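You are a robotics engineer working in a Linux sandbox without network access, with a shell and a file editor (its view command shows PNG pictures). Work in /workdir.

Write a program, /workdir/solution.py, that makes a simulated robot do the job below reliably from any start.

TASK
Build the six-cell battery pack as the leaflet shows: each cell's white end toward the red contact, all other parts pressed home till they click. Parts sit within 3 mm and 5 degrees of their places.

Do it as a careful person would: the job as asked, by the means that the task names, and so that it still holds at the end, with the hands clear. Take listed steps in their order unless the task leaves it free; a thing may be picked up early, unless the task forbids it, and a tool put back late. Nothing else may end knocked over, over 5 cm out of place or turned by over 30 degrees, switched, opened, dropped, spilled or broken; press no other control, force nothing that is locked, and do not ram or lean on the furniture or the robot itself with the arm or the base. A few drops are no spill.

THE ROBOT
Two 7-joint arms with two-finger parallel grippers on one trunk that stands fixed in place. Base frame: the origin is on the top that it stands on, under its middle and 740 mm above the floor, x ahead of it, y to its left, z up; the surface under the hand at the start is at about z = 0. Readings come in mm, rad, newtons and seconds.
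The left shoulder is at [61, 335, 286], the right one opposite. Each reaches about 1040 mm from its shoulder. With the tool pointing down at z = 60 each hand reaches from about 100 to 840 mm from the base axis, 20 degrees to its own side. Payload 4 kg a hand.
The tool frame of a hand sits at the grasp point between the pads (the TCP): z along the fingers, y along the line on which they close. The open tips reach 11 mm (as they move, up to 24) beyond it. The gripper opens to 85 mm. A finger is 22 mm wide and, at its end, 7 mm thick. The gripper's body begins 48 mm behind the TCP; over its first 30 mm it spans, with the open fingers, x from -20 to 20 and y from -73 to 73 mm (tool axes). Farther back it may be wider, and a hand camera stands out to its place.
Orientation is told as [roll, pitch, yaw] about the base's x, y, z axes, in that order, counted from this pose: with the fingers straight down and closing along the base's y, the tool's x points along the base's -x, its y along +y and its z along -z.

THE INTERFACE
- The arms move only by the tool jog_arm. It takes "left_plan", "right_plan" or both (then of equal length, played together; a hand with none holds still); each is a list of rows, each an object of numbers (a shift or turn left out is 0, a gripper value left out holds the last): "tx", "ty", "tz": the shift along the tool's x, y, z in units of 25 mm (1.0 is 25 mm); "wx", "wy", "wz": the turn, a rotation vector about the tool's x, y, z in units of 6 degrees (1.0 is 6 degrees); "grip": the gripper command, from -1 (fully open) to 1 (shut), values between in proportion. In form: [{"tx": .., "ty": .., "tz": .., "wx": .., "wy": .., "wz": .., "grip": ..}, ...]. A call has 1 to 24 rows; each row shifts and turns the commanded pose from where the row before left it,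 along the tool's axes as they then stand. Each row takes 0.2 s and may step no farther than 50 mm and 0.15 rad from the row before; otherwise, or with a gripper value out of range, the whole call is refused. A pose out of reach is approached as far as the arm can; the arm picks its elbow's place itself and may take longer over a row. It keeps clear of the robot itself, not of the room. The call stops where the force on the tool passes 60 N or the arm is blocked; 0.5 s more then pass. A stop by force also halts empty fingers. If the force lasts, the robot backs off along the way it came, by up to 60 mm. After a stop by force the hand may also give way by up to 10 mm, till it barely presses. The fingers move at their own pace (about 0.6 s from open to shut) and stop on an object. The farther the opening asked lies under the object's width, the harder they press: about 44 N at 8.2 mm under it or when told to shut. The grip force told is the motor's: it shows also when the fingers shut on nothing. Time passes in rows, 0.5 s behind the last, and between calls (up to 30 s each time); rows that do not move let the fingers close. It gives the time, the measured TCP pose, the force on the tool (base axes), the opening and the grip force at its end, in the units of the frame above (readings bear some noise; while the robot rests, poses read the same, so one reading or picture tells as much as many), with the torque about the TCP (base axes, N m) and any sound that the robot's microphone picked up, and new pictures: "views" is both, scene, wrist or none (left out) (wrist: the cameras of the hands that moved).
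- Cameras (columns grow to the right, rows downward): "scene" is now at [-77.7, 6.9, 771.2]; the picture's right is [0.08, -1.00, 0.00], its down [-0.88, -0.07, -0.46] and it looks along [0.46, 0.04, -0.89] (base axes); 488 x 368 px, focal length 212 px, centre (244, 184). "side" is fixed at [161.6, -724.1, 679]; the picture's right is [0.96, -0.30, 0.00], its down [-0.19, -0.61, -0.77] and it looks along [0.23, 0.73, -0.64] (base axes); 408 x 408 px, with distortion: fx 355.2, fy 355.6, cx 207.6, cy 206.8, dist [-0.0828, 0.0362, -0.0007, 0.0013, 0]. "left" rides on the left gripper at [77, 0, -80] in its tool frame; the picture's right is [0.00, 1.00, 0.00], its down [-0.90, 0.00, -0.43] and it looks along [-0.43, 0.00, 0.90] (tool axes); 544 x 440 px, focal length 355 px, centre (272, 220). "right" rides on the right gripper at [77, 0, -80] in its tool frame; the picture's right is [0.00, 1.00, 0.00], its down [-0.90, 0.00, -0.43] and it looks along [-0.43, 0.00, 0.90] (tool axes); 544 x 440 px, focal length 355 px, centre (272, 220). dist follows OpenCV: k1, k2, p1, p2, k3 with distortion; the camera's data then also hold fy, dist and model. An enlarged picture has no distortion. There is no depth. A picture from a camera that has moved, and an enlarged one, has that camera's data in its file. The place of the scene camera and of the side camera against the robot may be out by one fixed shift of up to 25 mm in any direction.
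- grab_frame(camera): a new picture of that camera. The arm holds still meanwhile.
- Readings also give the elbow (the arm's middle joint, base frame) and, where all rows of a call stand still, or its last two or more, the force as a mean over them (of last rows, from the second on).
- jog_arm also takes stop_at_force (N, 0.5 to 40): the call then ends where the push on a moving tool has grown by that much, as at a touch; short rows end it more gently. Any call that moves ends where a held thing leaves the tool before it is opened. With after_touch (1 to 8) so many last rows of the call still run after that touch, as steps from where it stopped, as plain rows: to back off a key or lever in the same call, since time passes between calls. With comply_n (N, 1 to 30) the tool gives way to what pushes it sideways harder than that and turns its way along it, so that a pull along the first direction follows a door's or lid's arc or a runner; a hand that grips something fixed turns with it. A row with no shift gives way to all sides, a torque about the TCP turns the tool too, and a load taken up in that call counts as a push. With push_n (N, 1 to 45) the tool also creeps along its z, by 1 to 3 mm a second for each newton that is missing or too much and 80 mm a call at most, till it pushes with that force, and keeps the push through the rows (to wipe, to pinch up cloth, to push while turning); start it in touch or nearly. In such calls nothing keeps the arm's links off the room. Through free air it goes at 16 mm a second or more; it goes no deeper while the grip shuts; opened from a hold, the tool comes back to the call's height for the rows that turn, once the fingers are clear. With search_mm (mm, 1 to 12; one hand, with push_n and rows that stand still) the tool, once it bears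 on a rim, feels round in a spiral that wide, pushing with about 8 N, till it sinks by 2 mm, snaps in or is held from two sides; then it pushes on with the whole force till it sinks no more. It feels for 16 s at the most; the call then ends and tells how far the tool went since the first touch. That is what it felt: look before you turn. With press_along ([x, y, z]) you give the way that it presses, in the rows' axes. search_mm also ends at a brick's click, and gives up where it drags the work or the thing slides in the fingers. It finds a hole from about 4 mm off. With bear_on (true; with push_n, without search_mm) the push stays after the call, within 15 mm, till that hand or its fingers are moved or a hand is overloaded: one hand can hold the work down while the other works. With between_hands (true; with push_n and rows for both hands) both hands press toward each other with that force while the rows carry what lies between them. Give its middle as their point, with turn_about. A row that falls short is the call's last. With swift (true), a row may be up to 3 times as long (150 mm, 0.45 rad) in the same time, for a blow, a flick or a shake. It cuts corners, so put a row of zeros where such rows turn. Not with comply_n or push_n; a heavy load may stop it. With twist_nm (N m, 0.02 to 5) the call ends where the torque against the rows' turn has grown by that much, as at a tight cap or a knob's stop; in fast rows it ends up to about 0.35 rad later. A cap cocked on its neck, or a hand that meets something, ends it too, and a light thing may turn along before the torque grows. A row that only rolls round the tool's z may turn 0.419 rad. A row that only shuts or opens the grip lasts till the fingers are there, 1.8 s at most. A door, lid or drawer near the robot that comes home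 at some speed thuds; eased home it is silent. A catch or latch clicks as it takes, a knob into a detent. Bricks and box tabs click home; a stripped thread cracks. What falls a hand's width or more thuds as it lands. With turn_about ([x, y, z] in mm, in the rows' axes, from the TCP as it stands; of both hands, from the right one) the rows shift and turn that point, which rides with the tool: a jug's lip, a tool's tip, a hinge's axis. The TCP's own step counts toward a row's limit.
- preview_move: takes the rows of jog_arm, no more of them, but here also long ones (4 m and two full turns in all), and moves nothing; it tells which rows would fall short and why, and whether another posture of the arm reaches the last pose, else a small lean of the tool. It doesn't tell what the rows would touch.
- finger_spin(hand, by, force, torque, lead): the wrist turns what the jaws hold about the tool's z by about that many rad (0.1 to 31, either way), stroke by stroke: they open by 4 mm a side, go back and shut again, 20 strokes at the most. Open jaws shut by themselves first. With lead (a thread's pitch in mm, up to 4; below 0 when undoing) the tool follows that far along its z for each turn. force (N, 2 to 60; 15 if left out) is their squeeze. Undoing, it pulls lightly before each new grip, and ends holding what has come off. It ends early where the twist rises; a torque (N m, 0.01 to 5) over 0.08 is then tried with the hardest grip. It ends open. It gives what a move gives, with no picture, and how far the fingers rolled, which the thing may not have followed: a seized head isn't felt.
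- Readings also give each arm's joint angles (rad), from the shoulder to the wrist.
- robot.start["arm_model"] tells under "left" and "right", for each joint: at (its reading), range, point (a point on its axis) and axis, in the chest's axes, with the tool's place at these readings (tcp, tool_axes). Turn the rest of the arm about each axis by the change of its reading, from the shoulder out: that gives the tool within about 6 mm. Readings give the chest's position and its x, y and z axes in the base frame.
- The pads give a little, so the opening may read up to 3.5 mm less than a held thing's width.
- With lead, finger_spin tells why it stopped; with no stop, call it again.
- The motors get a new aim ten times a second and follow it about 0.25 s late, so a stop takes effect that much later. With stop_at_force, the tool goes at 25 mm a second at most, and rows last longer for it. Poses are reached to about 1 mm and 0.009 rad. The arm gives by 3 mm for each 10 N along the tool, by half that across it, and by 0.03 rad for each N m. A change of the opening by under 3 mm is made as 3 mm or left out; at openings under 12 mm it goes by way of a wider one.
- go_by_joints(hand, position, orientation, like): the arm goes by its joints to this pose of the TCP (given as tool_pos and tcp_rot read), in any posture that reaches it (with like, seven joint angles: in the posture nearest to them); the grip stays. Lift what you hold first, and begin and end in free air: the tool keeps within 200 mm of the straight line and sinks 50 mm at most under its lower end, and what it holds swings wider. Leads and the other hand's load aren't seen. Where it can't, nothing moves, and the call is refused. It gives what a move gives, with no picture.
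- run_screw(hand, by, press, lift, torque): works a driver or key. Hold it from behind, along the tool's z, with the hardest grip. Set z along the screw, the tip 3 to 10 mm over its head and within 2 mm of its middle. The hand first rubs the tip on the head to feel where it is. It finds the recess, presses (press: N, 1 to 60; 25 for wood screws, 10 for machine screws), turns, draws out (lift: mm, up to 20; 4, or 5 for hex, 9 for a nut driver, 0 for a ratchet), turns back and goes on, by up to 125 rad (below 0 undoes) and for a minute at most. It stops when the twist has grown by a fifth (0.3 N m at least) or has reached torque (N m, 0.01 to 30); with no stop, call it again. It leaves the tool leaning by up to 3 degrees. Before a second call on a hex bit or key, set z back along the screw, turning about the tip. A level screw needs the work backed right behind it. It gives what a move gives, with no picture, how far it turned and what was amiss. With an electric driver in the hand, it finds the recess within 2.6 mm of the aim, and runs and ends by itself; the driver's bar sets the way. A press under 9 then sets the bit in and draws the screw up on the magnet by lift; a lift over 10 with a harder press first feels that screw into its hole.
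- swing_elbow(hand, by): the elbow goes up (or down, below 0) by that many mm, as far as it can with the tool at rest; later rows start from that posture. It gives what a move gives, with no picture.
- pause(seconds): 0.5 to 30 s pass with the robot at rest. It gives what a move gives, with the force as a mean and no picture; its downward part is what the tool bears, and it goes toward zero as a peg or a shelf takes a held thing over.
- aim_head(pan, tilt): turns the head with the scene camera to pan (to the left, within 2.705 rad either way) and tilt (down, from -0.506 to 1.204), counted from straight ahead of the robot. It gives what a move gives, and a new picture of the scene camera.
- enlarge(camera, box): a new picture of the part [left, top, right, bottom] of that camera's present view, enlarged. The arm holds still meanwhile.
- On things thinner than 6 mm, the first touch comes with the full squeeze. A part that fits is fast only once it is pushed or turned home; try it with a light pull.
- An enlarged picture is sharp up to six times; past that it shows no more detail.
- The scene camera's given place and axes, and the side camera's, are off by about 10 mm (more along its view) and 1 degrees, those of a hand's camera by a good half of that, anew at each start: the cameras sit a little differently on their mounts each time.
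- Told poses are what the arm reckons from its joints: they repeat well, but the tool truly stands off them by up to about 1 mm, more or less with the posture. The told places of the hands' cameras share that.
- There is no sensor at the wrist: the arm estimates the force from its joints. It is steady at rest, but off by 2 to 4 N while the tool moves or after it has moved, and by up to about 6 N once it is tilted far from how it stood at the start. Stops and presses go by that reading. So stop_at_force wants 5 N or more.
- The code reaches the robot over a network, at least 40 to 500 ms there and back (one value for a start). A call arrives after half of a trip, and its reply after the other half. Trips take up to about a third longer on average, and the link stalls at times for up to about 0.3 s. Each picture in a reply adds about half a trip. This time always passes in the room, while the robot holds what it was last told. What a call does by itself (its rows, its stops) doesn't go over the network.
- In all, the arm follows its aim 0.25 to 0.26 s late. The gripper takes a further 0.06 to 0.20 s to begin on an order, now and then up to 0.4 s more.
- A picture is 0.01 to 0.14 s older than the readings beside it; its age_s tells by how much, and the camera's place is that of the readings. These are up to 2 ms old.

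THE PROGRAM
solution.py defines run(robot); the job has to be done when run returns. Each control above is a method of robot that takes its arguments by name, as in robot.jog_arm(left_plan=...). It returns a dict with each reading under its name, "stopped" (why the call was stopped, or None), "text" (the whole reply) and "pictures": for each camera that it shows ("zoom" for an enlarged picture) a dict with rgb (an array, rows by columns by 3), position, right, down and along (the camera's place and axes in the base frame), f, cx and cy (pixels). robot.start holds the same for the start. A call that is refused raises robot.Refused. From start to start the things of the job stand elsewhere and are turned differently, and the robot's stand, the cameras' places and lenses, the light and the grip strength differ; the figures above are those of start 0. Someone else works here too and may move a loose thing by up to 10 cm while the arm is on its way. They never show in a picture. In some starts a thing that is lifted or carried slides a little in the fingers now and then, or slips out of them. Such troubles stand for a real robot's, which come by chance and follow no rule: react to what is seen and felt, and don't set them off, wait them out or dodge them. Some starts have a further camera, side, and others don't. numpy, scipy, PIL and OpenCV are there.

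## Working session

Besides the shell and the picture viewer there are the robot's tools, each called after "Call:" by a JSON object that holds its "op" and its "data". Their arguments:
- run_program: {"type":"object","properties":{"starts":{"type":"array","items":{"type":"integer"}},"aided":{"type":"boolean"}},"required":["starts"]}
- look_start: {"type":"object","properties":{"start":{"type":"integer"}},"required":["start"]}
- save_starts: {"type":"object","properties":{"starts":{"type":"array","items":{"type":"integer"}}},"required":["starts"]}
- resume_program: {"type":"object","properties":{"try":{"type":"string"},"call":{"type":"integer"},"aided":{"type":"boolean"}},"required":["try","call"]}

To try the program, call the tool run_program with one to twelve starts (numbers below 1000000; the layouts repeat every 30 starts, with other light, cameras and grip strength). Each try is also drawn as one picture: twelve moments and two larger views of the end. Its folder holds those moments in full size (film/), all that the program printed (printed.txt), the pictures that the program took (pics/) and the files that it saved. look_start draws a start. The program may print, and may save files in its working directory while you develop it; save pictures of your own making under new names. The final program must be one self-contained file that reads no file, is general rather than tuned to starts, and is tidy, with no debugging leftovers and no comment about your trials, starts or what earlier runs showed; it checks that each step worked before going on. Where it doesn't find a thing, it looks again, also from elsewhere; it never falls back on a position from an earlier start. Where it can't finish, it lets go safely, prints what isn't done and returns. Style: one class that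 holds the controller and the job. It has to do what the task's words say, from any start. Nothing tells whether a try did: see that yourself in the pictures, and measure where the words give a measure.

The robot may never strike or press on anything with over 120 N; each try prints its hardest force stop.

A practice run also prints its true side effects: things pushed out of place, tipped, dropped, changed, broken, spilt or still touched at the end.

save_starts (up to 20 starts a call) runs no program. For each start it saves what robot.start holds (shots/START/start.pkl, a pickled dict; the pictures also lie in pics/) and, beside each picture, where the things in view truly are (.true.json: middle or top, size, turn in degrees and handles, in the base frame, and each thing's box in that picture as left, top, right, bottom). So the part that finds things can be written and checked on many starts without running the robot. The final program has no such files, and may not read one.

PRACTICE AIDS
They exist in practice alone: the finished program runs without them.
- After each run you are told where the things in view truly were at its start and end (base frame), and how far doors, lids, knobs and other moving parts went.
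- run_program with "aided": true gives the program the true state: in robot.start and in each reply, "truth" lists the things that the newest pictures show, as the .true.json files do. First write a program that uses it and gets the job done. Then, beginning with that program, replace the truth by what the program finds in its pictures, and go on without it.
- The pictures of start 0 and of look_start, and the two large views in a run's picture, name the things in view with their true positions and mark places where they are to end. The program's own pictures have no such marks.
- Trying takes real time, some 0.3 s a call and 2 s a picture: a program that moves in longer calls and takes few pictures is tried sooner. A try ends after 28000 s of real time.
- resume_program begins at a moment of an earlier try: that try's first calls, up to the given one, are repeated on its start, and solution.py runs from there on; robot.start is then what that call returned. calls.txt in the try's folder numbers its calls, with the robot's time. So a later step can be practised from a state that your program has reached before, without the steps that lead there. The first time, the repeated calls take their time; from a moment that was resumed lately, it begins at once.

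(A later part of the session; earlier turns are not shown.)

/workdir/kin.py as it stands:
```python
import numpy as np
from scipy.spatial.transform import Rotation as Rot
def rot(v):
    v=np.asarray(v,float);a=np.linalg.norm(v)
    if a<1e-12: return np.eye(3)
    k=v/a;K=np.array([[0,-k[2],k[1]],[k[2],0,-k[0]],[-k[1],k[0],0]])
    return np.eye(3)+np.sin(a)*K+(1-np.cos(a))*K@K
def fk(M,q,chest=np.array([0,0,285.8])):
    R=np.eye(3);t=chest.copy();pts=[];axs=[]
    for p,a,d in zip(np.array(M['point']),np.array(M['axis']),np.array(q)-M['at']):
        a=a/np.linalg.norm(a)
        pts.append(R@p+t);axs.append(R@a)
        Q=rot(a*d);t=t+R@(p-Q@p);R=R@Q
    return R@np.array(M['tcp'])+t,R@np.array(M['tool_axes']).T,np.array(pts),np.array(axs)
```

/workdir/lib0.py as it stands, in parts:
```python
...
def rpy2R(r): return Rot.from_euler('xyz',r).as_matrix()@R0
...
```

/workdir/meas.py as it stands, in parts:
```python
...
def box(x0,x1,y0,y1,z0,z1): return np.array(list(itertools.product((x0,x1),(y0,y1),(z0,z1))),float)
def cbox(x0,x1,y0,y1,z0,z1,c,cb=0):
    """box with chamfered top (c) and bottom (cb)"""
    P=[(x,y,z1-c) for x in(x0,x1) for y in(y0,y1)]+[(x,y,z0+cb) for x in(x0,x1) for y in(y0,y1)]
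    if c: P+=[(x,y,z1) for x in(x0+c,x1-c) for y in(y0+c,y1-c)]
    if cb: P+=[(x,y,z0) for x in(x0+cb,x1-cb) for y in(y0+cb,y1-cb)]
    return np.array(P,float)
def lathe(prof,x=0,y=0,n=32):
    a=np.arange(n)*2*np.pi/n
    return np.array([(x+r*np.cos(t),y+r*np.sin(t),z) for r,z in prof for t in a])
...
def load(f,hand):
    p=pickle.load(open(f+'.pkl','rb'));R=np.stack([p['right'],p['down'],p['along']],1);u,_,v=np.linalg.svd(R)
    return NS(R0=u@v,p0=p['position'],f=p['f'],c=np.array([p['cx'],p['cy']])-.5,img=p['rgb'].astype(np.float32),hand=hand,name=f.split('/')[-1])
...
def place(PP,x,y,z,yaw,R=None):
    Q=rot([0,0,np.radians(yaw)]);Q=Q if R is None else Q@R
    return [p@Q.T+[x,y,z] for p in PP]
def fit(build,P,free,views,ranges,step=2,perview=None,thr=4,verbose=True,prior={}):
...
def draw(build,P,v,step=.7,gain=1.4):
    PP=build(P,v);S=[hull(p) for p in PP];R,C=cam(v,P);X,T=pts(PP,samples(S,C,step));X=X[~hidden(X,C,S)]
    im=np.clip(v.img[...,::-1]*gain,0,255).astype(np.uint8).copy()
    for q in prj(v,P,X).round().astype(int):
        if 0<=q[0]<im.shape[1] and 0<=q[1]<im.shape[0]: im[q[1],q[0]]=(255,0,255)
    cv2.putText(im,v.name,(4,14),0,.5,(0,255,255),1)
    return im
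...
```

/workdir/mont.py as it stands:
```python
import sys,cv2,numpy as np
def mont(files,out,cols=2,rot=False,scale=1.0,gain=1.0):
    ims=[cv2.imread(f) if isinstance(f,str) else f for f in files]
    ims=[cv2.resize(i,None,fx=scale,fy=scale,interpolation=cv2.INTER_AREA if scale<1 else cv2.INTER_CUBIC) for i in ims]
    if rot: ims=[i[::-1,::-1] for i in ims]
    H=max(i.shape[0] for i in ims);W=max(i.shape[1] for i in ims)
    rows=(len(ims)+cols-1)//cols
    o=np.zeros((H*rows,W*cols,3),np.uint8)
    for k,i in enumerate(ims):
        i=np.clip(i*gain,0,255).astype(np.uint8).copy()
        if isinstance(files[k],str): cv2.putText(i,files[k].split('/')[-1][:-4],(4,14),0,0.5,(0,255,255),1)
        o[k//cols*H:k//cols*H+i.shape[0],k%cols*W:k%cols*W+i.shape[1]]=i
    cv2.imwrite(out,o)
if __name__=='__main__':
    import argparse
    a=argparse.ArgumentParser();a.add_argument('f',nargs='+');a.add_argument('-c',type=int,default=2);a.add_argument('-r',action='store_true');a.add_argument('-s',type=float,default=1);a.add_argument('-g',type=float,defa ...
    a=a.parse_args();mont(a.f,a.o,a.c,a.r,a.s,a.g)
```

View /workdir/v/a.png

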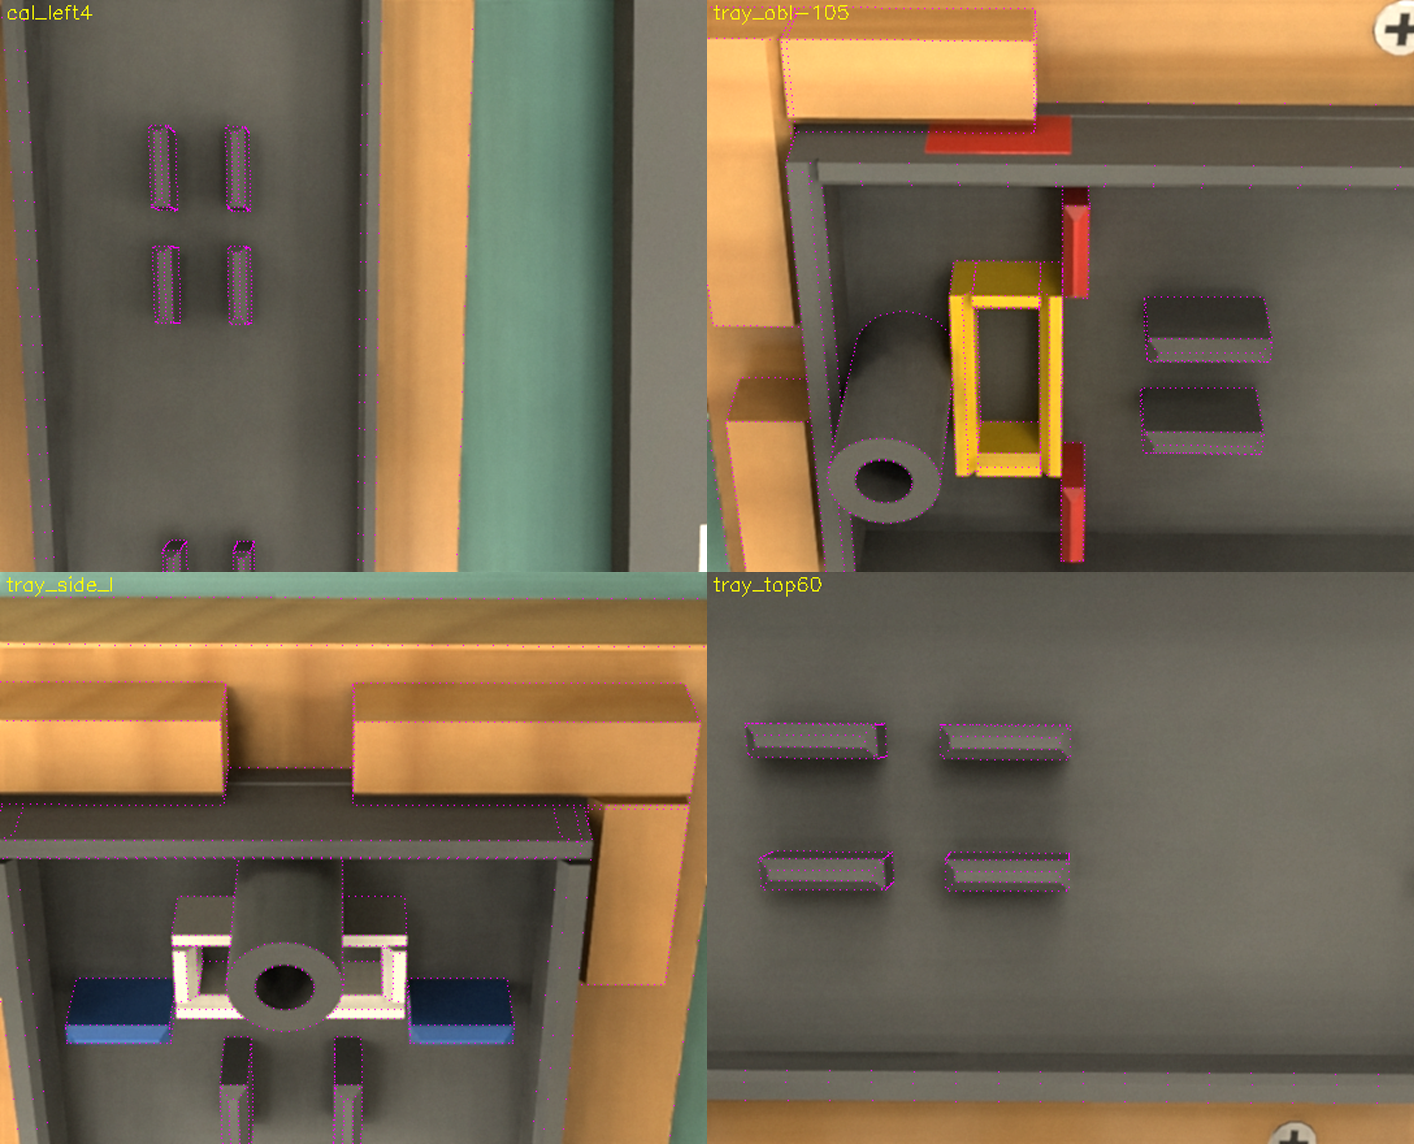

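```bash
cd /workdir; export OPENBLAS_NUM_THREADS=1; cat > /tmp/f4.py <<'E'
import sys;sys.path.insert(0,'/workdir')
from meas import *
from mont import mont
sa,ca=0.43,np.sqrt(1-.43**2)
S0=pickle.load(open('shots/0/start.pkl','rb'))
def tipz(w): return 11+np.sqrt(57.5**2-(37-(85.4-w)/2)**2)-44
def fingers(P,v):
    p=NS(**{k:a for k,a in P.items() if k[0]!='@'});w=v.w+P.get('dw'+v.name,0);t=tipz(v.w)+p.tz+P.get('dz'+v.name,0)
    a=np.linspace(0,np.pi/2,7)
    prof=[(s*(p.hw-p.r+p.r*np.cos(b)),t-p.r2+p.r2*np.sin(b)) for s in(1,-1) for b in a]+[(s*p.hw,t-p.len) for s in(1,-1)]
    S=[np.array([(x+p.x0,s*(w/2+y),z) for x,z in prof for y in(y0,y1)]) for s in(1,-1) for y0,y1 in((p.g,p.t1),(p.t1,p.t2))]
    S+=[box(p.x0-p.fw,p.x0+p.fw,s*(w/2+p.t2),s*(w/2+p.t2+p.ft),t-50,t-p.fl) for s in(1,-1)]
    return S
def toolview(f,h,w):
    v=load(f,h);v.w=w;v.p0=np.array([76.8,0,-80.3]);v.R0=np.array([[0,1,0],[-ca,0,-sa],[-sa,0,ca]]).T;return v
if __name__=='__main__':
    import glob,json
    from lib0 import rpy2R
    A=[]
    for s in range(30):
        S=pickle.load(open(f'shots/{s}/start.pkl','rb'))
        for h in('left','right'):
            R=rpy2R(S[h+'_tcp_rot']);p=S['pictures'][h]
            A.append(np.r_[R.T@(p['position']-S[h+'_tool_pos']),100*R.T@p['along']])
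    print(np.mean(A,0),np.std(A,0))
    V=[toolview(f'runs/006_start0/fing{n}','right',w) for n,w in(('85',85.3),('60',60.5),('40',40.3),('20',20.5),('5',4.3),('0',0),('z0',0),('z40',40))]
    P={k:a for k,a in pickle.load(open('/tmp/Pblock.pkl','rb')).items() if k.startswith('right')}
    P.update(tz=0,hw=11,r=4,r2=4,len=37.5,x0=0,g=0,t1=1,t2=7,fw=7,ft=7,fl=15)
    mont([draw(fingers,P,V[i],gain=2.5) for i in(0,7)],'v/b.png',scale=1.4)
    P=fit(fingers,P,['tz','x0','r','r2','t2','t1','g'],V,[2,1.5,1],step=1,prior={k:.3 for k in P},thr=2)
    P=fit(fingers,P,['tz','x0','r','r2','t2','t1','g','hw','len']+['dw'+v.name for v in V]+['dz'+v.name for v in V],V,[.7,.5,.3],step=1,prior={**{k:1 for k in P},**{a+v.name:.1 for v in V for a in('dw','dz')}},thr=2)
    mont([draw(fingers,P,V[i],gain=2.5) for i in(0,3,6,7)],'v/a.png',scale=1.4)
E
time python3 /tmp/f4.py
```

```text
[ 77.03  -0.01 -80.47 -43.03   0.01  90.27] [0.59 0.33 0.59 0.1  0.11 0.05]
med res mm 0.223 n 4138 tz=-1.90 x0=1.75 r=5.89(±0.2) r2=7.19(±0.1) t2=5.47 t1=0.85 g=-0.53
med res mm 0.065 n 4025 tz=-1.42(±0.1) x0=0.66 r=5.05(±0.4) r2=4.99(±0.2) t2=6.04 t1=1.18 g=-0.35 hw=10.94 len=37.09 dwfing85=-0.09 dwfing60=-0.04 dwfing40=0.30 dwfing20=0.30 dwfing5=0.80 dwfing0=-0.72 dwfingz0=-0.89 dwfingz40=0.34 dzfing85=0.10 dzfing60=0.09 dzfing40=-0.03 dzfing20=-0.03 dzfing5=-0.03 dzfing0=-0.07 dzfingz0=-0.04 dzfingz40=0.02
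real	0m1.640s
user	0m1.421s
sys	0m0.141s
```

View /workdir/v/a.png

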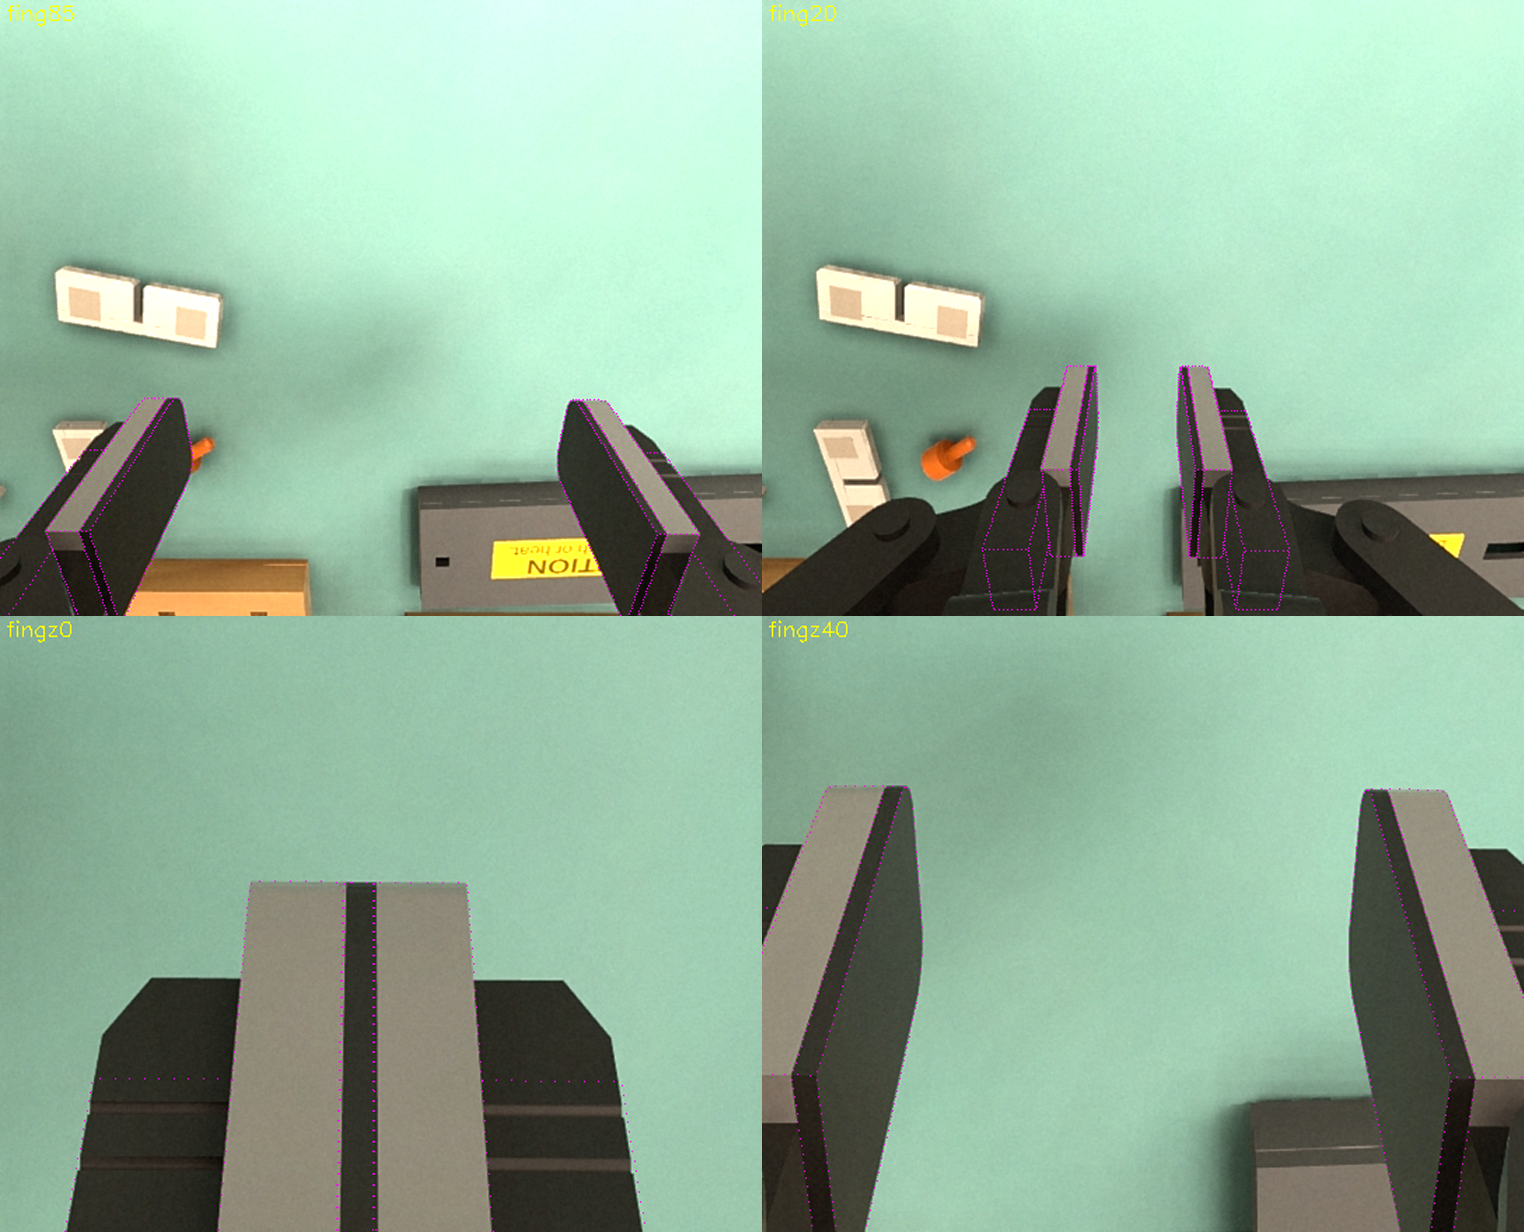

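```bash
cd /workdir; export OPENBLAS_NUM_THREADS=1; cat > /tmp/f5.py <<'E'
import sys;sys.path.insert(0,'/workdir')
from meas import *
from mont import mont
from scipy.spatial.transform import Rotation as Rot
CR={k:a for k,a in pickle.load(open('/tmp/Pblock.pkl','rb')).items() if k.startswith('right')}
CL={k:a for k,a in pickle.load(open('/tmp/Ptray.pkl','rb')).items() if k.startswith('left')}
ns=lambda P:NS(**{k:a for k,a in P.items() if k[0]!='@'})
# part frame: x thickness, y length, z up
def pose(S,P): return place(S,P['x'],P['y'],P['z'],P['yaw'],rot([0,np.radians(P['tilt']),0])@rot([0,0,np.radians(P['sp'])]))
def bridge(P,v):
    p=ns(P);t=p.t/2;l=p.l/2;h=p.h/2
    S=[cbox(-t,t,-l,l,-h,p.nz,0,p.cb)]+[cbox(-t,t,a,b,p.nz,h,p.c) for a,b in((p.n,l),(-l,-p.n))]
    S+=[box(-t-.06,t+.06,s*p.p0,s*p.p1,p.q0,p.q1) for s in(1,-1)]
    return pose(S,P)
def fuse(P,v):
    p=ns(P);t=p.t/2;l=p.l/2;h=p.h/2
    return pose([cbox(-t,t,-l,l,-h,h,p.c,p.cb)]+[box(-p.px,p.px,s*p.p0,s*p.p1,h,h+.06) for s in(1,-1)],P)
def pin(P,v):
    p=ns(P)
    return pose([lathe([(p.R,0),(p.R,p.H-p.c),(p.R-p.c,p.H)]),lathe([(p.r,0),(p.r,-p.L+p.cb),(p.r-p.cr,-p.L)])],P)
ims=[]
L=lambda n,h='right',d='005':load(f'runs/{d}_start0/{n}',h)
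V=[L('wb2_'+n) for n in('top','obl','obl90')]
P=dict(CR,x=286,y=-267,z=2.7,yaw=91,tilt=90,sp=0,t=5.4,l=52,h=19,nz=-5,cb=1,c=1,n=1.5,p0=12,p1=22,q0=-6,q1=4)
P=fit(bridge,P,['x','y','yaw'],V,[3,2,1],step=1);P=fit(bridge,P,[k for k in P if k[:5]!='right'],V,[1,.6,.4,.3],step=.7,perview=(.05,.1),prior={k:.5 for k in P});ims.append(draw(bridge,P,V[2],.3))
V=[L('sw_'+n) for n in('top','obl','obl90')]+[L(f'sw_y{n}',d='006') for n in(45,135,225)]
P=dict(CR,x=294,y=-321,z=3,yaw=52,tilt=90,sp=0,t=6,l=19,h=19,cb=1,c=1,px=1,p0=3.5,p1=6.5)
P=fit(fuse,P,['x','y','yaw'],V,[3,2,1],step=1);P=fit(fuse,P,[k for k in P if k[:5]!='right'],V,[1,.6,.4,.3],step=.7,perview=(.1,.1),prior={k:.5 for k in P});ims.append(draw(fuse,P,V[5],.3))
V=[L('pin_'+n) for n in('top','obl','obl90')]
P=dict(CR,x=270.5,y=-226.5,z=6.5,yaw=-55,tilt=90,sp=0,R=6.5,H=8,c=1,r=2.4,L=12,cb=1,cr=1)
P=fit(pin,P,['x','y','yaw','z','tilt'],V,[3,2,1],step=1);P=fit(pin,P,[k for k in P if k[:5]!='right' and k!='sp'],V,[1,.6,.4,.3],step=.7,perview=(.05,.1),prior={k:.5 for k in P});ims.append(draw(pin,P,V[2],.3))
def board(P,v):
    p=ns(P)
    S=[box(-p.L/2,p.L/2,-p.t/2,p.t/2,0,p.h),box(-p.cl/2,p.cl/2,-p.ct/2,p.ct/2,p.c0,p.c1)]+[box(s*x-p.kl/2,s*x+p.kl/2,-p.kt,p.kt,p.k0,p.k1) for s in(1,-1) for x in(p.ka,p.kb)]
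    S=place(S,p.x,p.y,p.z,p.yaw,rot([np.radians(p.tilt),0,0]))
    return S+place([box(-p.HL/2,p.HL/2,-p.HW/2,p.HW/2,0,p.HH),box(-p.SL/2,p.SL/2,-p.SW/2,p.SW/2,p.HH,p.HH+.06)],p.hx,p.hy,1.39,p.hyaw)
V=[L('hold_'+n,'left','007') for n in('az','bz','cz','a','b','c','d','e')]
P=dict(CL,x=568,y=43,z=5.4,yaw=-90,tilt=90,L=220,t=2,h=14,cl=28,ct=8,c0=10,c1=25,kl=8,kt=2,k0=4,k1=10,ka=60,kb=88,HL=244,HW=36,HH=12,SL=222,SW=2.6,hx=525,hy=10,hyaw=-90)
P=fit(board,P,['x','y','hx','hy','hyaw','HL','HW','SL'],V,[5,3,2],step=2,thr=2);P=fit(board,P,[k for k in P if k[:4]!='left'],V,[2,1.5,1,.6,.4,.3],step=1.5,perview=(.05,.1),prior={k:1 for k in P},thr=2);ims+=[draw(board,P,V[i],.3,2) for i in(0,1,6)]
mont(ims,'v/a.png',3)
E
time python3 /tmp/f5.py
```

```text
med res mm 0.247 n 1260 x=286.21 y=-267.35 yaw=90.54
med res mm 0.024 n 1686 x=286.08 y=-267.81 z=3.00 yaw=90.68 tilt=92.59(±0.1) sp=0.06 t=5.20 l=52.57 h=19.03 nz=-4.55 cb=0.80 c=0.02 n=1.65 p0=12.39 p1=22.49 q0=-6.53 q1=4.52
med res mm 0.218 n 936 x=294.19 y=-321.16 yaw=38.89
med res mm 0.011 n 1424 x=294.17 y=-321.23 z=3.35 yaw=37.75 tilt=90.08 sp=0.06 t=6.04 l=19.09 h=19.10 cb=0.82 c=0.81 px=1.01 p0=3.51 p1=6.48
med res mm 0.127 n 401 x=271.17 y=-227.18 yaw=-55.57 z=7.07 tilt=89.54(±0.1)
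med res mm 0.012 n 461 x=271.29 y=-227.13 z=6.87 yaw=-55.13 tilt=89.98 R=6.53 H=7.78 c=0.00 r=2.53 L=12.02 cb=1.02 cr=1.03
med res mm 0.174 n 2873 x=568.63 y=43.33 hx=525.11 hy=13.20 hyaw=-89.98 HL=244.36(±0.1) HW=36.12 SL=215.93(±0.2)
med res mm 0.098 n 3189 x=568.27 y=43.22 z=6.42(±0.1) yaw=-90.00 tilt=93.60(±0.4) L=220.34(±0.1) t=0.02 h=13.02 cl=28.10 ct=6.92(±0.3) c0=8.36(±0.1) c1=23.95(±0.1) kl=8.08 kt=0.70 k0=3.24 k1=9.49 ka=58.03 kb=86.30(±0.1) HL=244.77(±0.2) HW=36.25 HH=11.82 SL=215.99(±0.3) SW=2.92 hx=525.26 hy=13.08(±0.1) hyaw=-90.01
real	0m3.082s
user	0m2.932s
sys	0m0.103s
```

View /workdir/v/a.png

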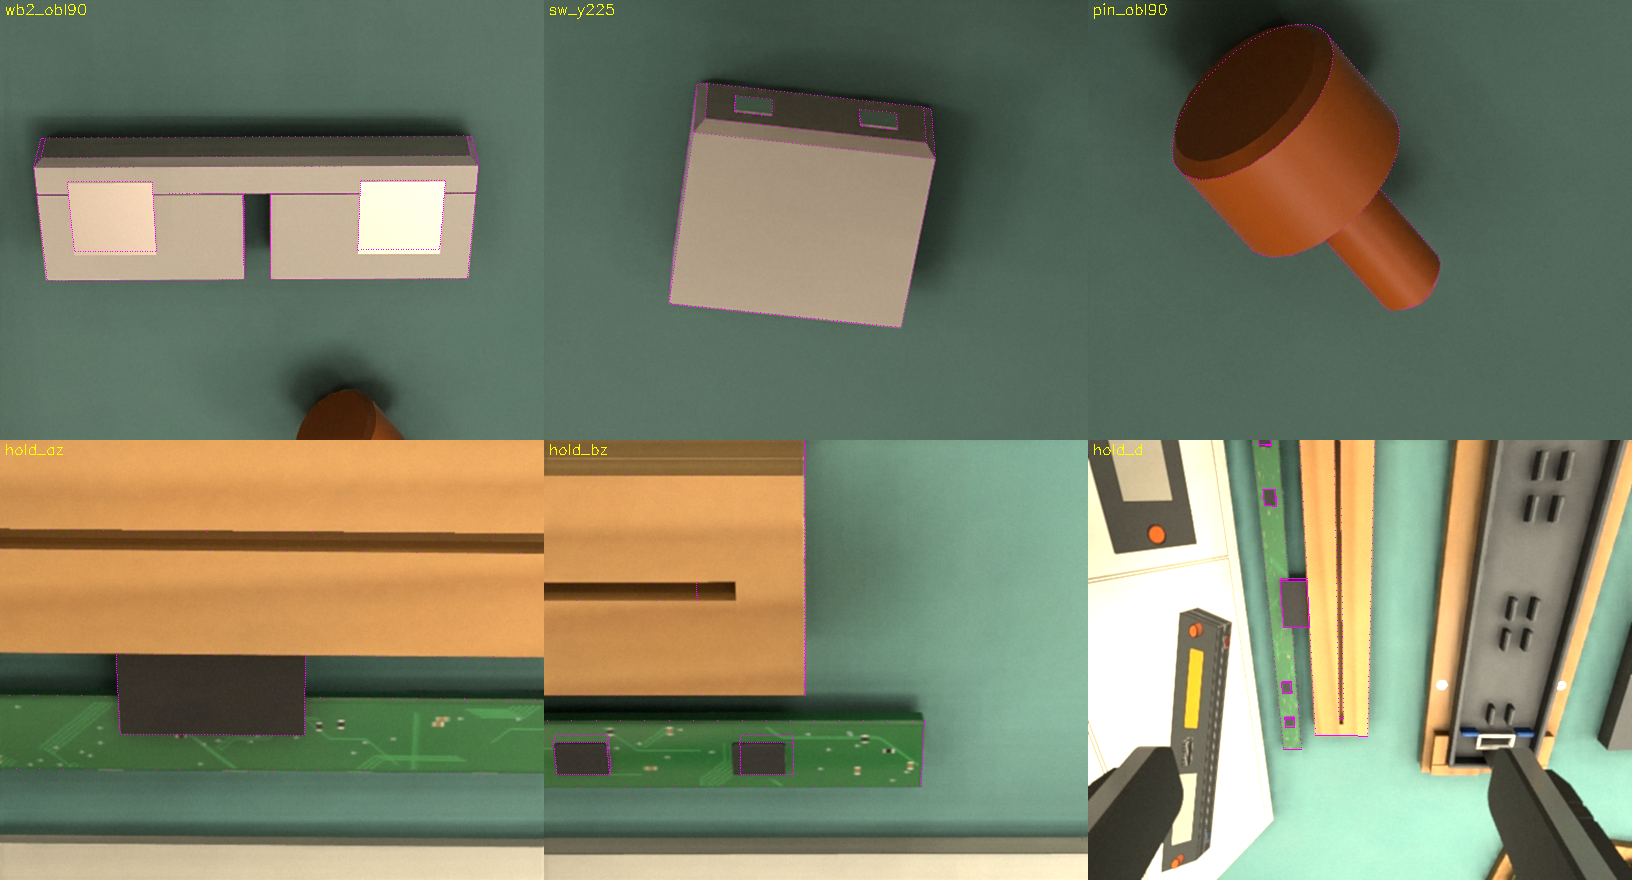

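```bash
mkdir -p /workdir/src; cd /workdir; cat > src/a_geo.py <<'E'
import itertools
from types import SimpleNamespace as Record

import cv2
import numpy as np
from scipy.spatial import ConvexHull
from scipy.spatial.transform import Rotation

X, Y, Z = np.eye(3)
HANDS = ("left", "right")
OTHER = {"left": "right", "right": "left"}


# --------------------------------------------------------------------------
# Poses: 4 x 4 matrices, millimetres and radians
# --------------------------------------------------------------------------

def unit(v):
    return v / np.maximum(np.linalg.norm(v, axis=-1, keepdims=True), 1e-12)


def frame(axes=None, origin=(0, 0, 0)):
    pose = np.eye(4)
    pose[:3, :3] = np.eye(3) if axes is None else axes
    pose[:3, 3] = origin
    return pose


def shift(*v):
    return frame(None, np.ravel(v))


def turn(vector, about=(0, 0, 0)):
    axes = cv2.Rodrigues(np.array(vector, float))[0]
    return frame(axes, about - axes @ about)


def spin(axis, degrees, about=(0, 0, 0)):
    return turn(axis * np.radians(degrees), about)


def inv(pose):
    return np.linalg.inv(pose)


def apply(pose, points):
    """Points in the outer frame; a stack of poses gives a stack of point sets."""
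    points = np.asarray(points, float)
    if pose.ndim == 2:
        return points @ pose[:3, :3].T + pose[:3, 3]
    return points @ np.swapaxes(pose[..., :3, :3], -1, -2) + pose[..., None, :3, 3]


def rotvec(axes):
    return Rotation.from_matrix(axes[..., :3, :3]).as_rotvec()


def apart(a, b):
    """Distance (mm) and angle (degrees) between two poses."""
    return np.linalg.norm(a[:3, 3] - b[:3, 3]), np.degrees(np.linalg.norm(rotvec(inv(a) @ b)))


def swing(a, b):
    """Rotation vector of the least turn that takes direction a to direction b."""
    axis = np.cross(a, b)
    return unit(axis) * np.arctan2(np.linalg.norm(axis), a @ b)


def tool(origin, closing, approach):
    """Tool pose with its fingers along `approach`, closing along `closing`."""
    z = unit(np.array(approach, float))
    y = unit(closing - z * (z @ closing))
    return frame(np.column_stack([np.cross(y, z), y, z]), origin)


def downward(origin, yaw=0.0, pitch=0.0):
    return shift(origin) @ spin(Z, yaw) @ spin(Y, 180 + pitch)


# --------------------------------------------------------------------------
# Shapes: unions of convex solids, with samples along their edges
# --------------------------------------------------------------------------

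def block(xs, ys, zs, top=0.0, bottom=0.0):
    """Corners of a box; `top` and `bottom` are the chamfers of these faces."""
    (x0, x1), (y0, y1), (z0, z1) = sorted(xs), sorted(ys), sorted(zs)
    layers = ((z0, bottom), (z0 + bottom, 0), (z1 - top, 0), (z1, top))
    return np.unique([(x, y, z) for z, c in layers
                      for x in (x0 + c, x1 - c) for y in (y0 + c, y1 - c)], axis=0).astype(float)


def pm(half, middle=0.0):
    return middle - half, middle + half


def lathe(profile, sides=32):
    angles = np.arange(sides) * 2 * np.pi / sides
    return np.array([(r * np.cos(a), r * np.sin(a), z) for r, z in profile for a in angles])


def mirrored(solids, *axes):
    for axis in axes:
        solids = solids + [s * (1 - 2 * axis) for s in solids]
    return solids


def depth_in(planes, points):
    return -(points @ planes[:, :3].T + planes[:, 3]).max(axis=1)


def shape(solids, step=1.5, marks=()):
    """`marks` are thin prints on the solids: they show edges but hide nothing."""
    planes, rows = [], []
    for corners in [*solids, *marks]:
        hull = ConvexHull(corners)
        normals = hull.equations[:, :3]
        planes.append(np.unique(hull.equations.round(6), axis=0))
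        for i, (simplex, neighbours) in enumerate(zip(hull.simplices, hull.neighbors)):
            for k, j in enumerate(neighbours):
                a, b = corners[np.delete(simplex, k)]
                length = np.linalg.norm(b - a)
                if j > i and normals[i] @ normals[j] < 0.9999 and length > 0.3:
                    count = max(1, round(length / step))
                    rows += [np.r_[a + (b - a) * (m + 0.5) / count, (b - a) / length, normals[i], normals[j],
                                   len(planes) - 1] for m in range(count)]
    rows = np.array(rows)
    at, along, first, second, owner = rows[:, :3], rows[:, 3:6], rows[:, 6:9], rows[:, 9:12], rows[:, 12]
    keep = np.ones(len(rows), bool)
    for k, solid in enumerate(planes[:len(solids)]):
        def buried(a, b, solid=solid):
            return depth_in(solid, at + 0.15 * (a * first + b * second)) > 0
        seam = (buried(1, -1) & ~buried(1, 1)) | (buried(-1, 1) & ~buried(1, 1))
        flush = (depth_in(solid, at + 0.15 * first) > -0.01) | (depth_in(solid, at + 0.15 * second) > -0.01)
        keep &= (owner == k) | ~((seam & flush) | (depth_in(solid, at) > 0.03))
    corners = np.vstack(solids)
    return Record(solids=solids, planes=planes[:len(solids)], corners=corners[ConvexHull(corners).vertices],
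                  balls=[(s.mean(axis=0), np.linalg.norm(s - s.mean(axis=0), axis=1).max()) for s in solids],
                  at=at[keep], along=along[keep], first=first[keep], second=second[keep],
                  printed=owner[keep] >= len(solids))


def screened(thing, pose, points, eye):
    """Which points the thing hides from the eye."""
    points, eye = apply(inv(pose), points), apply(inv(pose), eye)
    rays = unit(points - eye)
    hidden = np.zeros(len(points), bool)
    for planes, (middle, radius) in zip(thing.planes, thing.balls):
        near = np.flatnonzero(~hidden & (np.sum((middle - eye) ** 2) - (rays @ (middle - eye)) ** 2 < radius ** 2))
        if len(near):
            a = points[near] @ planes[:, :3].T + planes[:, 3] + 0.05
            b = planes[:, :3] @ eye + planes[:, 3] + 0.05
            cross = a / np.where(a == b, 1e-9, a - b)
            enter = np.where(a > 0, np.where(b > 0, 2, cross), 0).max(axis=1)
            leave = np.where((a <= 0) & (b > 0), cross, 1).min(axis=1)
            hidden[near] = enter < leave
    return hidden
E
cat > src/b_things.py <<'E'


# --------------------------------------------------------------------------
# The things of the job, each in its own frame
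# --------------------------------------------------------------------------

def tray_shape():
    """Tray in its wooden jig: x toward the red end, z from the bench."""
    def wall(outer, inner, ends, foot, top):
        rim = inner + np.sign(outer - inner)
        return np.array([(u, v, z) for v in ends for u, z in
                         ((outer, foot), (outer, top), (rim, top), (inner, top - 1), (inner, foot))], float)
    ribs = [block(xs, pm(1.5, 6.3), (13, 21), top=1) for xs in ((20, 32.8), (39.2, 52), (92, 104.8))]
    quarter = ribs + [block((111.1, 113.6), (13, 24), (13, 21), top=1),
                      block((116.5, 140), (30.5, 40.5), (10, 17)), block((140.5, 150.5), (6.5, 40.5), (10, 17)),
                      wall(12.3, 9.9, pm(3.45, 119.5), 13, 19)[:, [1, 0, 2]]]
    end = [wall(140, 137, pm(27), 10, 22), lathe([(5.5, 13), (5.5, 32.2)], 24) + 131 * X,
           wall(125.3, 122.95, pm(12.3), 13, 19), wall(113.7, 116.05, pm(12.3), 13, 19)]
    body = [block(pm(155), pm(46), (0, 10)), block(pm(139), pm(29), (10, 13))]
    sides = mirrored([wall(30, 27, pm(140), 10, 22)[:, [1, 0, 2]]], Y)
    holes = mirrored([lathe([(2.8, 32.2), (2.8, 32.26)], 24) + 131 * X], X)
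    return shape(body + sides + mirrored(end, X) + mirrored(quarter, X, Y), 2.5, holes)


TRAY = tray_shape()
BRIDGE = shape([block(pm(2.7), pm(26.2), (-9.5, -4.5), bottom=0.8)]
               + mirrored([block(pm(2.7), (1.6, 26.2), (-4.5, 9.5), top=0.8)], Y), 1.2,
               mirrored([block(pm(2.76), (12.4, 22.4), (-5.5, 4.5))], Y))
FUSE = shape([block(pm(3), pm(9.5), pm(9.5), 0.8, 0.8)], 0.8)
PIN = shape([lathe([(6.5, 0), (6.5, 7.2), (5.7, 8)]), lathe([(1.5, -12), (2.5, -11), (2.5, 0)], 24)], 0.7)
BOARD = shape([block(pm(1.1), pm(110), (0, 13)), block(pm(4), pm(14), (8, 25))], 2.0)
CELL = shape([lathe([(8.3, -32.5), (9.1, -31.7), (9.1, 31.7), (8.3, 32.5)])[:, [2, 0, 1]]], 1.5)
LID = shape([block(pm(140), pm(30), (0, 13))], 2.5,
            [block(pm(length, x), pm(width), (13, 13.06)) for x, length, width in
             ((-68, 42, 17), (68, 42, 11), (0, 14.9, 4.9), (-131, 2.9, 2.9), (131, 2.9, 2.9))])


def tip_reach(opening):
    """How far the finger tips stand beyond the TCP: they ride on 57.5 mm links."""
    return np.sqrt(57.5 ** 2 - (opening / 2 - 5.7) ** 2) - 33.0


def pads_shape(opening):
    tip = tip_reach(opening)
    outline = [(side * (6 + 5 * np.cos(a)), tip - 5 + 5 * np.sin(a))
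               for side in (1, -1) for a in np.linspace(0, np.pi / 2, 7)] + [(11, tip - 37.5), (-11, tip - 37.5)]
    layers = [np.array([(x, opening / 2 + y, z) for x, z in outline for y in ys]) for ys in ((-0.3, 1.15), (1.16, 6.1))]
    return shape(mirrored(layers[:1], Y), 1.0, mirrored(layers[1:], Y))
E
cat > src/c_see.py <<'E'


# --------------------------------------------------------------------------
# Seeing: pictures, and shapes fitted to their edges
# --------------------------------------------------------------------------

MOUNT = frame(np.array([[0, 1, 0], [-0.9028, 0, -0.4301], [-0.4301, 0, 0.9028]]).T, (77.0, 0, -80.5))


def make_view(picture, correction=np.eye(4)):
    u, _, v = np.linalg.svd(np.column_stack([picture[k] for k in ("right", "down", "along")]))
    return Record(pose=frame(u @ v, picture["position"]) @ correction, f=picture["f"], rgb=picture["rgb"],
                  centre=np.array([picture["cx"], picture["cy"]]) - 0.5, size=np.array(picture["rgb"].shape[1::-1]),
                  screens=[], cache={})


def project(view, points):
    local = apply(inv(view.pose), points)
    return local[..., :2] / np.maximum(local[..., 2:], 1.0) * view.f + view.centre


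def on_level(view, pixels, height):
    """Where the rays through these pixels meet a level plane."""
    flat = (np.asarray(pixels) - view.centre) / view.f
    rays = np.concatenate([flat, np.ones_like(flat[..., :1])], axis=-1) @ view.pose[:3, :3].T
    return view.pose[:3, 3] + rays * (height - view.pose[2, 3]) / np.minimum(rays[..., 2:], -1e-3)


def in_picture(view, pixels, margin=3):
    return np.all((pixels >= margin) & (pixels <= view.size - 1 - margin), axis=-1)


def sample(image, pixels):
    pixels = np.asarray(pixels, np.float32)
    return cv2.remap(image, pixels[..., 0], pixels[..., 1], cv2.INTER_LINEAR, borderMode=cv2.BORDER_REPLICATE)


def smoothed(view, blur):
    """The picture on a scale on which the grain is alike in light and dark."""
    blur = round(2 ** (round(2 * np.log2(blur)) / 2), 2)
    if blur not in view.cache:
        view.cache[blur] = cv2.GaussianBlur(16 * np.sqrt(view.rgb.astype(np.float32) + 8), (0, 0), blur)
    return view.cache[blur]


def visible_edges(thing, pose, view, screens=()):
    """Indices of the edge samples of a thing that a view should show."""
    eye = view.pose[:3, 3]
    to_eye = apply(inv(pose), eye) - thing.at
    first, second = (np.sum(n * to_eye, axis=1) > 0 for n in (thing.first, thing.second))
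    sharp = np.sum(thing.first * thing.second, axis=1) < 0.9
    points = apply(pose, thing.at)
    index = np.flatnonzero(((first != second) | (first & sharp)) & in_picture(view, project(view, points)))
    for screen in ((thing, pose), *screens, *view.screens):
        index = index[~screened(*screen, points[index], eye)]
    return index


def edge_normals(view, points, along):
    pixels = project(view, points)
    tangent = unit(project(view, points + 0.1 * along) - pixels)
    return pixels, np.stack([tangent[..., 1], -tangent[..., 0]], axis=-1)


def find_edges(view, pixels, normals, reach):
    """Offset along each normal to the likeliest picture edge within reach (pixels), and its contrast."""
    step = max(0.5, reach / 12)
    offsets = np.arange(-np.ceil(reach / step) - 2, np.ceil(reach / step) + 2.5) * step
    image = smoothed(view, max(0.7, step))
    line = pixels[:, None] + offsets[:, None] * normals[:, None]
    side = 1.5 * max(1.0, step) * normals[:, None, ::-1] * (1, -1)
    profile = sum(sample(image, line + k * side) for k in (-1, 0, 1)) / 3
    slope = np.linalg.norm(profile[:, 2:] - profile[:, :-2], axis=2) * max(1.0, 0.5 / step + 0.5) / 2
    middle = slope[:, 1:-1]
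    peaks = (middle >= slope[:, 2:]) & (middle > slope[:, :-2]) & (middle > 1.5)
    merit = peaks * np.sqrt(middle) * np.exp(-0.5 * (offsets[2:-2] / (0.6 * reach)) ** 2)
    best, rows = merit.argmax(axis=1), np.arange(len(pixels))
    a, b, c = (slope[rows, best + k] for k in range(3))
    offset = offsets[2:-2][best] + step * np.clip(0.5 * (a - c) / np.minimum(a - 2 * b + c, -1e-6), -1, 1)
    return offset, b * peaks[rows, best]


def fit(thing, pose, views, reaches, slack=(10, 10, 10, 0.5, 0.5, 0.5), screens=(), basis=np.eye(3)):
    """Move a shape onto the edges in the views, searching as far as `reaches` says (mm) in turn.

    `slack` is how far the pose is expected to be out: along and about the axes of `basis`.
    Gives the pose and the share of the shape's edges that the pictures bear out."""
    things = thing if isinstance(thing, list) else [thing] * len(views)
    total, borne, seen = np.zeros(6), 0.0, 0
    stiffness = np.diag(1 / np.square(np.array(slack, float)))
    pivot = things[0].corners.mean(axis=0)
    for number, reach in enumerate(reaches):
        middle = apply(pose, pivot)
        if number % 2 == 0:
            indices = [visible_edges(t, pose, v, screens) for t, v in zip(things, views)]
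        rows, borne, seen = [], 0.0, 0
        for one, view, index in zip(things, views, indices):
            if len(index) < 3:
                continue
            points = apply(pose, one.at[index])
            pixels, normals = edge_normals(view, points, one.along[index] @ pose[:3, :3].T)
            scale = view.f / apply(inv(view.pose), points)[:, 2]
            wide = max(reach * np.median(scale), 1.5)
            offset, contrast = find_edges(view, pixels, normals, wide)
            across = np.column_stack([normals, -np.sum(normals * (pixels - view.centre), axis=1) / view.f])
            across = across @ view.pose[:3, :3].T * scale[:, None]
            jacobian = np.hstack([across @ basis, np.cross(points - middle, across) @ basis])
            trust = np.minimum(contrast / 5, 1)
            rows.append(np.column_stack([jacobian, offset, trust, np.full(len(index), wide)]))
            borne += np.sum(np.minimum(contrast / 3, 1) * (np.abs(offset) < np.maximum(0.25 * scale, 0.9)))
            seen += len(index)
        if not rows:
            return pose, 0.0
        rows = np.vstack(rows)
        jacobian, offset, trust, wide = rows[:, :6], rows[:, 6], rows[:, 7], rows[:, 8]
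        change = np.zeros(6)
        for tight in (0.6, 0.4, 0.3):
            weight = trust / (1 + ((offset - jacobian @ change) / (tight * wide)) ** 2) / np.maximum(wide, 2) ** 2
            weighted = jacobian * weight[:, None]
            change = np.linalg.solve(weighted.T @ jacobian + stiffness, weighted.T @ offset - stiffness @ total)
        total += change
        pose = shift(basis @ change[:3]) @ turn(basis @ change[3:], middle) @ pose
    return pose, borne / max(seen, 1)


def edge_maps(view, blur):
    """Contrast across each of eight directions, levelled so that faint edges count too."""
    key = ("edges", blur)
    if key not in view.cache:
        image = smoothed(view, blur)
        gx, gy = (cv2.Sobel(image, cv2.CV_32F, *order) * (blur / 8) for order in ((1, 0), (0, 1)))
        xx, yy, xy = (np.sum(a * b, axis=2) for a, b in ((gx, gx), (gy, gy), (gx, gy)))
        strength, angle = np.sqrt(xx + yy), 0.5 * np.arctan2(2 * xy, xx - yy)
        level = strength / (strength + 4)
        view.cache[key] = np.stack([level * np.cos(angle - k * np.pi / 8) ** 8 for k in range(8)])
    return view.cache[key]


def edge_score(view, points, along, blur):
    """Mean contrast under each of a stack of edge sample sets."""
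    pixels, normals = edge_normals(view, points, along)
    sector = np.round(np.arctan2(normals[..., 1], normals[..., 0]) * 8 / np.pi).astype(int) % 8
    spot = np.clip(pixels.round().astype(int), 0, view.size - 1)
    return np.mean(edge_maps(view, blur)[sector, spot[..., 1], spot[..., 0]] * in_picture(view, pixels), axis=-1)


def grid(*ranges):
    return np.array(list(itertools.product(*ranges)), float)


def find_pads(view, pads):
    """Rough pose of the finger pads in a view whose frame is the tool's."""
    index = visible_edges(pads, np.eye(4), view)[::4]
    offsets = grid(*[np.arange(-n, n + 1, step) for n, step in ((14, 1.4), (14, 1.4), (30, 3))]) @ MOUNT[:3, :3].T
    scores = edge_score(view, pads.at[index] + offsets[:, None], pads.along[index], 2.0)
    fits = [fit(pads, shift(offsets[k]), [view], (1.2, 0.8, 0.5, 0.4), (5, 5, 5, 0.01, 0.01, 0.01))
            for k in np.argsort(-scores)[:5]]
    return max(fits, key=lambda found: found[1])
E
cat > dev.py <<'E'
import os;os.environ.setdefault('OPENBLAS_NUM_THREADS','1')
import glob,pickle,json,sys,time
exec(''.join(open(f).read() for f in sorted(glob.glob('/workdir/src/[a-y]_*.py'))))
from mont import mont
np.set_printoptions(precision=2,suppress=True,linewidth=170)
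def overlay(view,things,gain=1.4,label='',screens=()):
    im=np.clip(view.rgb[...,::-1]*gain,0,255).astype(np.uint8).copy()
    for k,(t,p) in enumerate(things):
        for q in project(view,apply(p,t.at[visible_edges(t,p,view,screens)])).round().astype(int): im[q[1]:q[1]+1,q[0]:q[0]+2]=(255,0,255)
    cv2.putText(im,str(label),(4,14),0,.5,(0,255,255),1)
    return im
def six(p): return np.r_[p[:3,3],rotvec(p)*1000]
E
cat > /tmp/t.py <<'E'
import sys;sys.path.insert(0,'/workdir')
from dev import *
from lib0 import rpy2R
pads=pads_shape(85.3);ims=[]
t=time.time()
for s in range(30):
    S=pickle.load(open(f'shots/{s}/start.pkl','rb'));o=[]
    for h in HANDS:
        v=make_view(S['pictures'][h]);v.pose=MOUNT.copy()
        p,sc=find_pads(v,pads)
        o.append(f"{six(inv(MOUNT)@inv(p)@MOUNT)} {sc:.2f}")
        ims.append((sc,overlay(v,[(pads,p)],2,f'{s}{h}')[240:]))
    print(s,*o)
print(time.time()-t)
ims.sort(key=lambda a:a[0]);mont([i[1] for i in ims[:6]],'v/a.png',2)
E
python3 /tmp/t.py
```

```text
0 [ 6.59  0.07 20.    0.68 -0.28 -4.  ] 0.84 [ 0.49  3.27  3.01  5.86  4.9  -6.8 ] 0.96
1 [-2.9  -5.31 -8.48 -0.19  3.61  5.54] 0.85 [ 2.61  2.13  2.61  9.19 -7.81  1.02] 0.91
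2 [ 2.25 -0.66 -5.91  4.65  3.2   9.39] 0.81 [4.27 6.29 9.14 9.99 2.47 3.82] 0.97
3 [-1.55  2.65  5.8  -3.52 -0.9  -4.83] 0.90 [ -3.64  -1.94 -11.49   4.14  -6.2    3.02] 0.83
4 [-2.48  4.28  2.81 -1.61  3.06 -3.91] 0.78 [-3.19 -0.12  7.45  8.55  1.31  6.7 ] 0.94
5 [ 2.28 -2.72 -1.77  3.87  1.14 -3.13] 0.81 [ 2.53  2.88 -7.   -1.51 -1.05  6.07] 0.89
6 [ -0.21  -4.2  -12.56   2.47  -7.18  -4.61] 0.82 [ 2.09 -1.81 11.09  6.78  6.96 -7.51] 0.93
7 [ 0.93 -0.96 -1.04  1.52 -1.03 -2.85] 0.92 [-0.   -1.13 -2.45  3.21 -3.52 12.52] 0.97
8 [ 0.56  2.9  -1.64 -6.48 -6.31 -3.43] 0.87 [-6.41 -1.   10.63  6.08  3.62 -4.76] 0.98
9 [  2.93  -2.85 -10.88   8.4    1.5   -3.89] 0.82 [ 2.31  2.83  8.01 -1.09 -4.01  7.03] 0.88
10 [ 1.55  0.04  0.84 -0.65  2.64  5.01] 0.86 [ 2.89 -0.97  2.5  -4.04  2.42  8.17] 0.98
11 [-1.36 -3.16 -6.43 -5.51 -5.55 -7.53] 0.85 [-3.99  0.54 10.82 -2.13  3.33 -8.82] 0.99
12 [-1.74  3.24  3.7  -0.81 -2.61  5.31] 0.87 [-4.68  1.25  7.17  4.64  1.86  4.59] 0.89
13 [-1.85 -3.52 -2.05  6.26 -5.95  1.16] 0.89 [-0.89  0.65 -0.91 -0.88  3.91  1.85] 0.85
14 [-3.64 -3.03  6.12 -0.33  4.38  2.71] 0.96 [-1.83 -0.61  4.82  6.41  4.63  1.84] 0.97
15 [-1.13  0.13  4.78 -3.42  1.8   3.44] 0.85 [  2.5    1.14 -12.98  -6.69  -2.59   0.41] 0.81
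16 [ 3.14  7.31 -3.46 -0.47 -8.85 -1.45] 0.85 [-1.5  -1.12 -2.45 -6.97 -2.16  2.4 ] 0.87
17 [-3.27 -3.46 -6.45 -0.58 -1.62  3.63] 0.87 [-0.57  0.2  -4.52  1.43  4.97  0.12] 0.89
18 [  1.76  -2.4  -10.48  -4.42   1.24   8.07] 0.90 [0.32 0.23 6.01 3.9  6.34 1.76] 0.98
19 [ 1.17 -2.1  -6.67  7.5  -2.24 -2.83] 0.88 [ 5.41  7.1   7.03 -0.22  7.69 -3.87] 0.89
20 [ 1.39 -0.15 -4.51 -1.15  1.09  4.82] 0.79 [-1.24 -1.42  1.37  8.12 -2.55 -7.56] 0.71
21 [ 6.33  1.17  3.42  2.92 -6.75 -3.31] 0.93 [-2.73 -3.65 -0.1  -4.11  1.14  8.48] 0.97
22 [ -4.03  -1.69  -1.51   1.8   -6.05 -14.74] 0.90 [-0.6   0.23  6.04  3.2  -2.55  2.97] 0.97
23 [ 6.57  7.73 -3.23  2.7   4.14  5.27] 0.73 [-3.51 -0.28 -3.25 -0.71 -0.63 -1.34] 0.94
24 [ 6.69 -3.17 -5.04 -1.25 -1.74  0.97] 0.90 [ 3.82  3.91 -9.92 -4.82  3.58  3.4 ] 0.86
25 [-1.59 -0.72 -4.81  3.92 -1.54  1.02] 0.78 [ 0.53 -3.06 -5.    2.35  1.21  4.6 ] 0.85
26 [ 7.53  7.11 -1.57  0.54  7.38 -4.7 ] 0.84 [ 2.16 -2.05 -6.19  4.13  0.3  -1.1 ] 0.88
27 [-1.21 -3.94 -1.26  1.33  0.73 -4.51] 0.91 [-0.25  2.83  7.77  2.02 -5.75  0.72] 0.88
28 [ 5.13  2.87  1.55  7.14  1.31 -0.64] 0.89 [ 0.11 -0.25 12.94 -1.12 -0.5  10.37] 0.96
29 [ 4.95 -0.56 -1.36  3.43  9.1   7.48] 0.84 [-1.71 -1.41 -2.89  0.81  1.27  2.4 ] 0.96
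22.668155431747437
```

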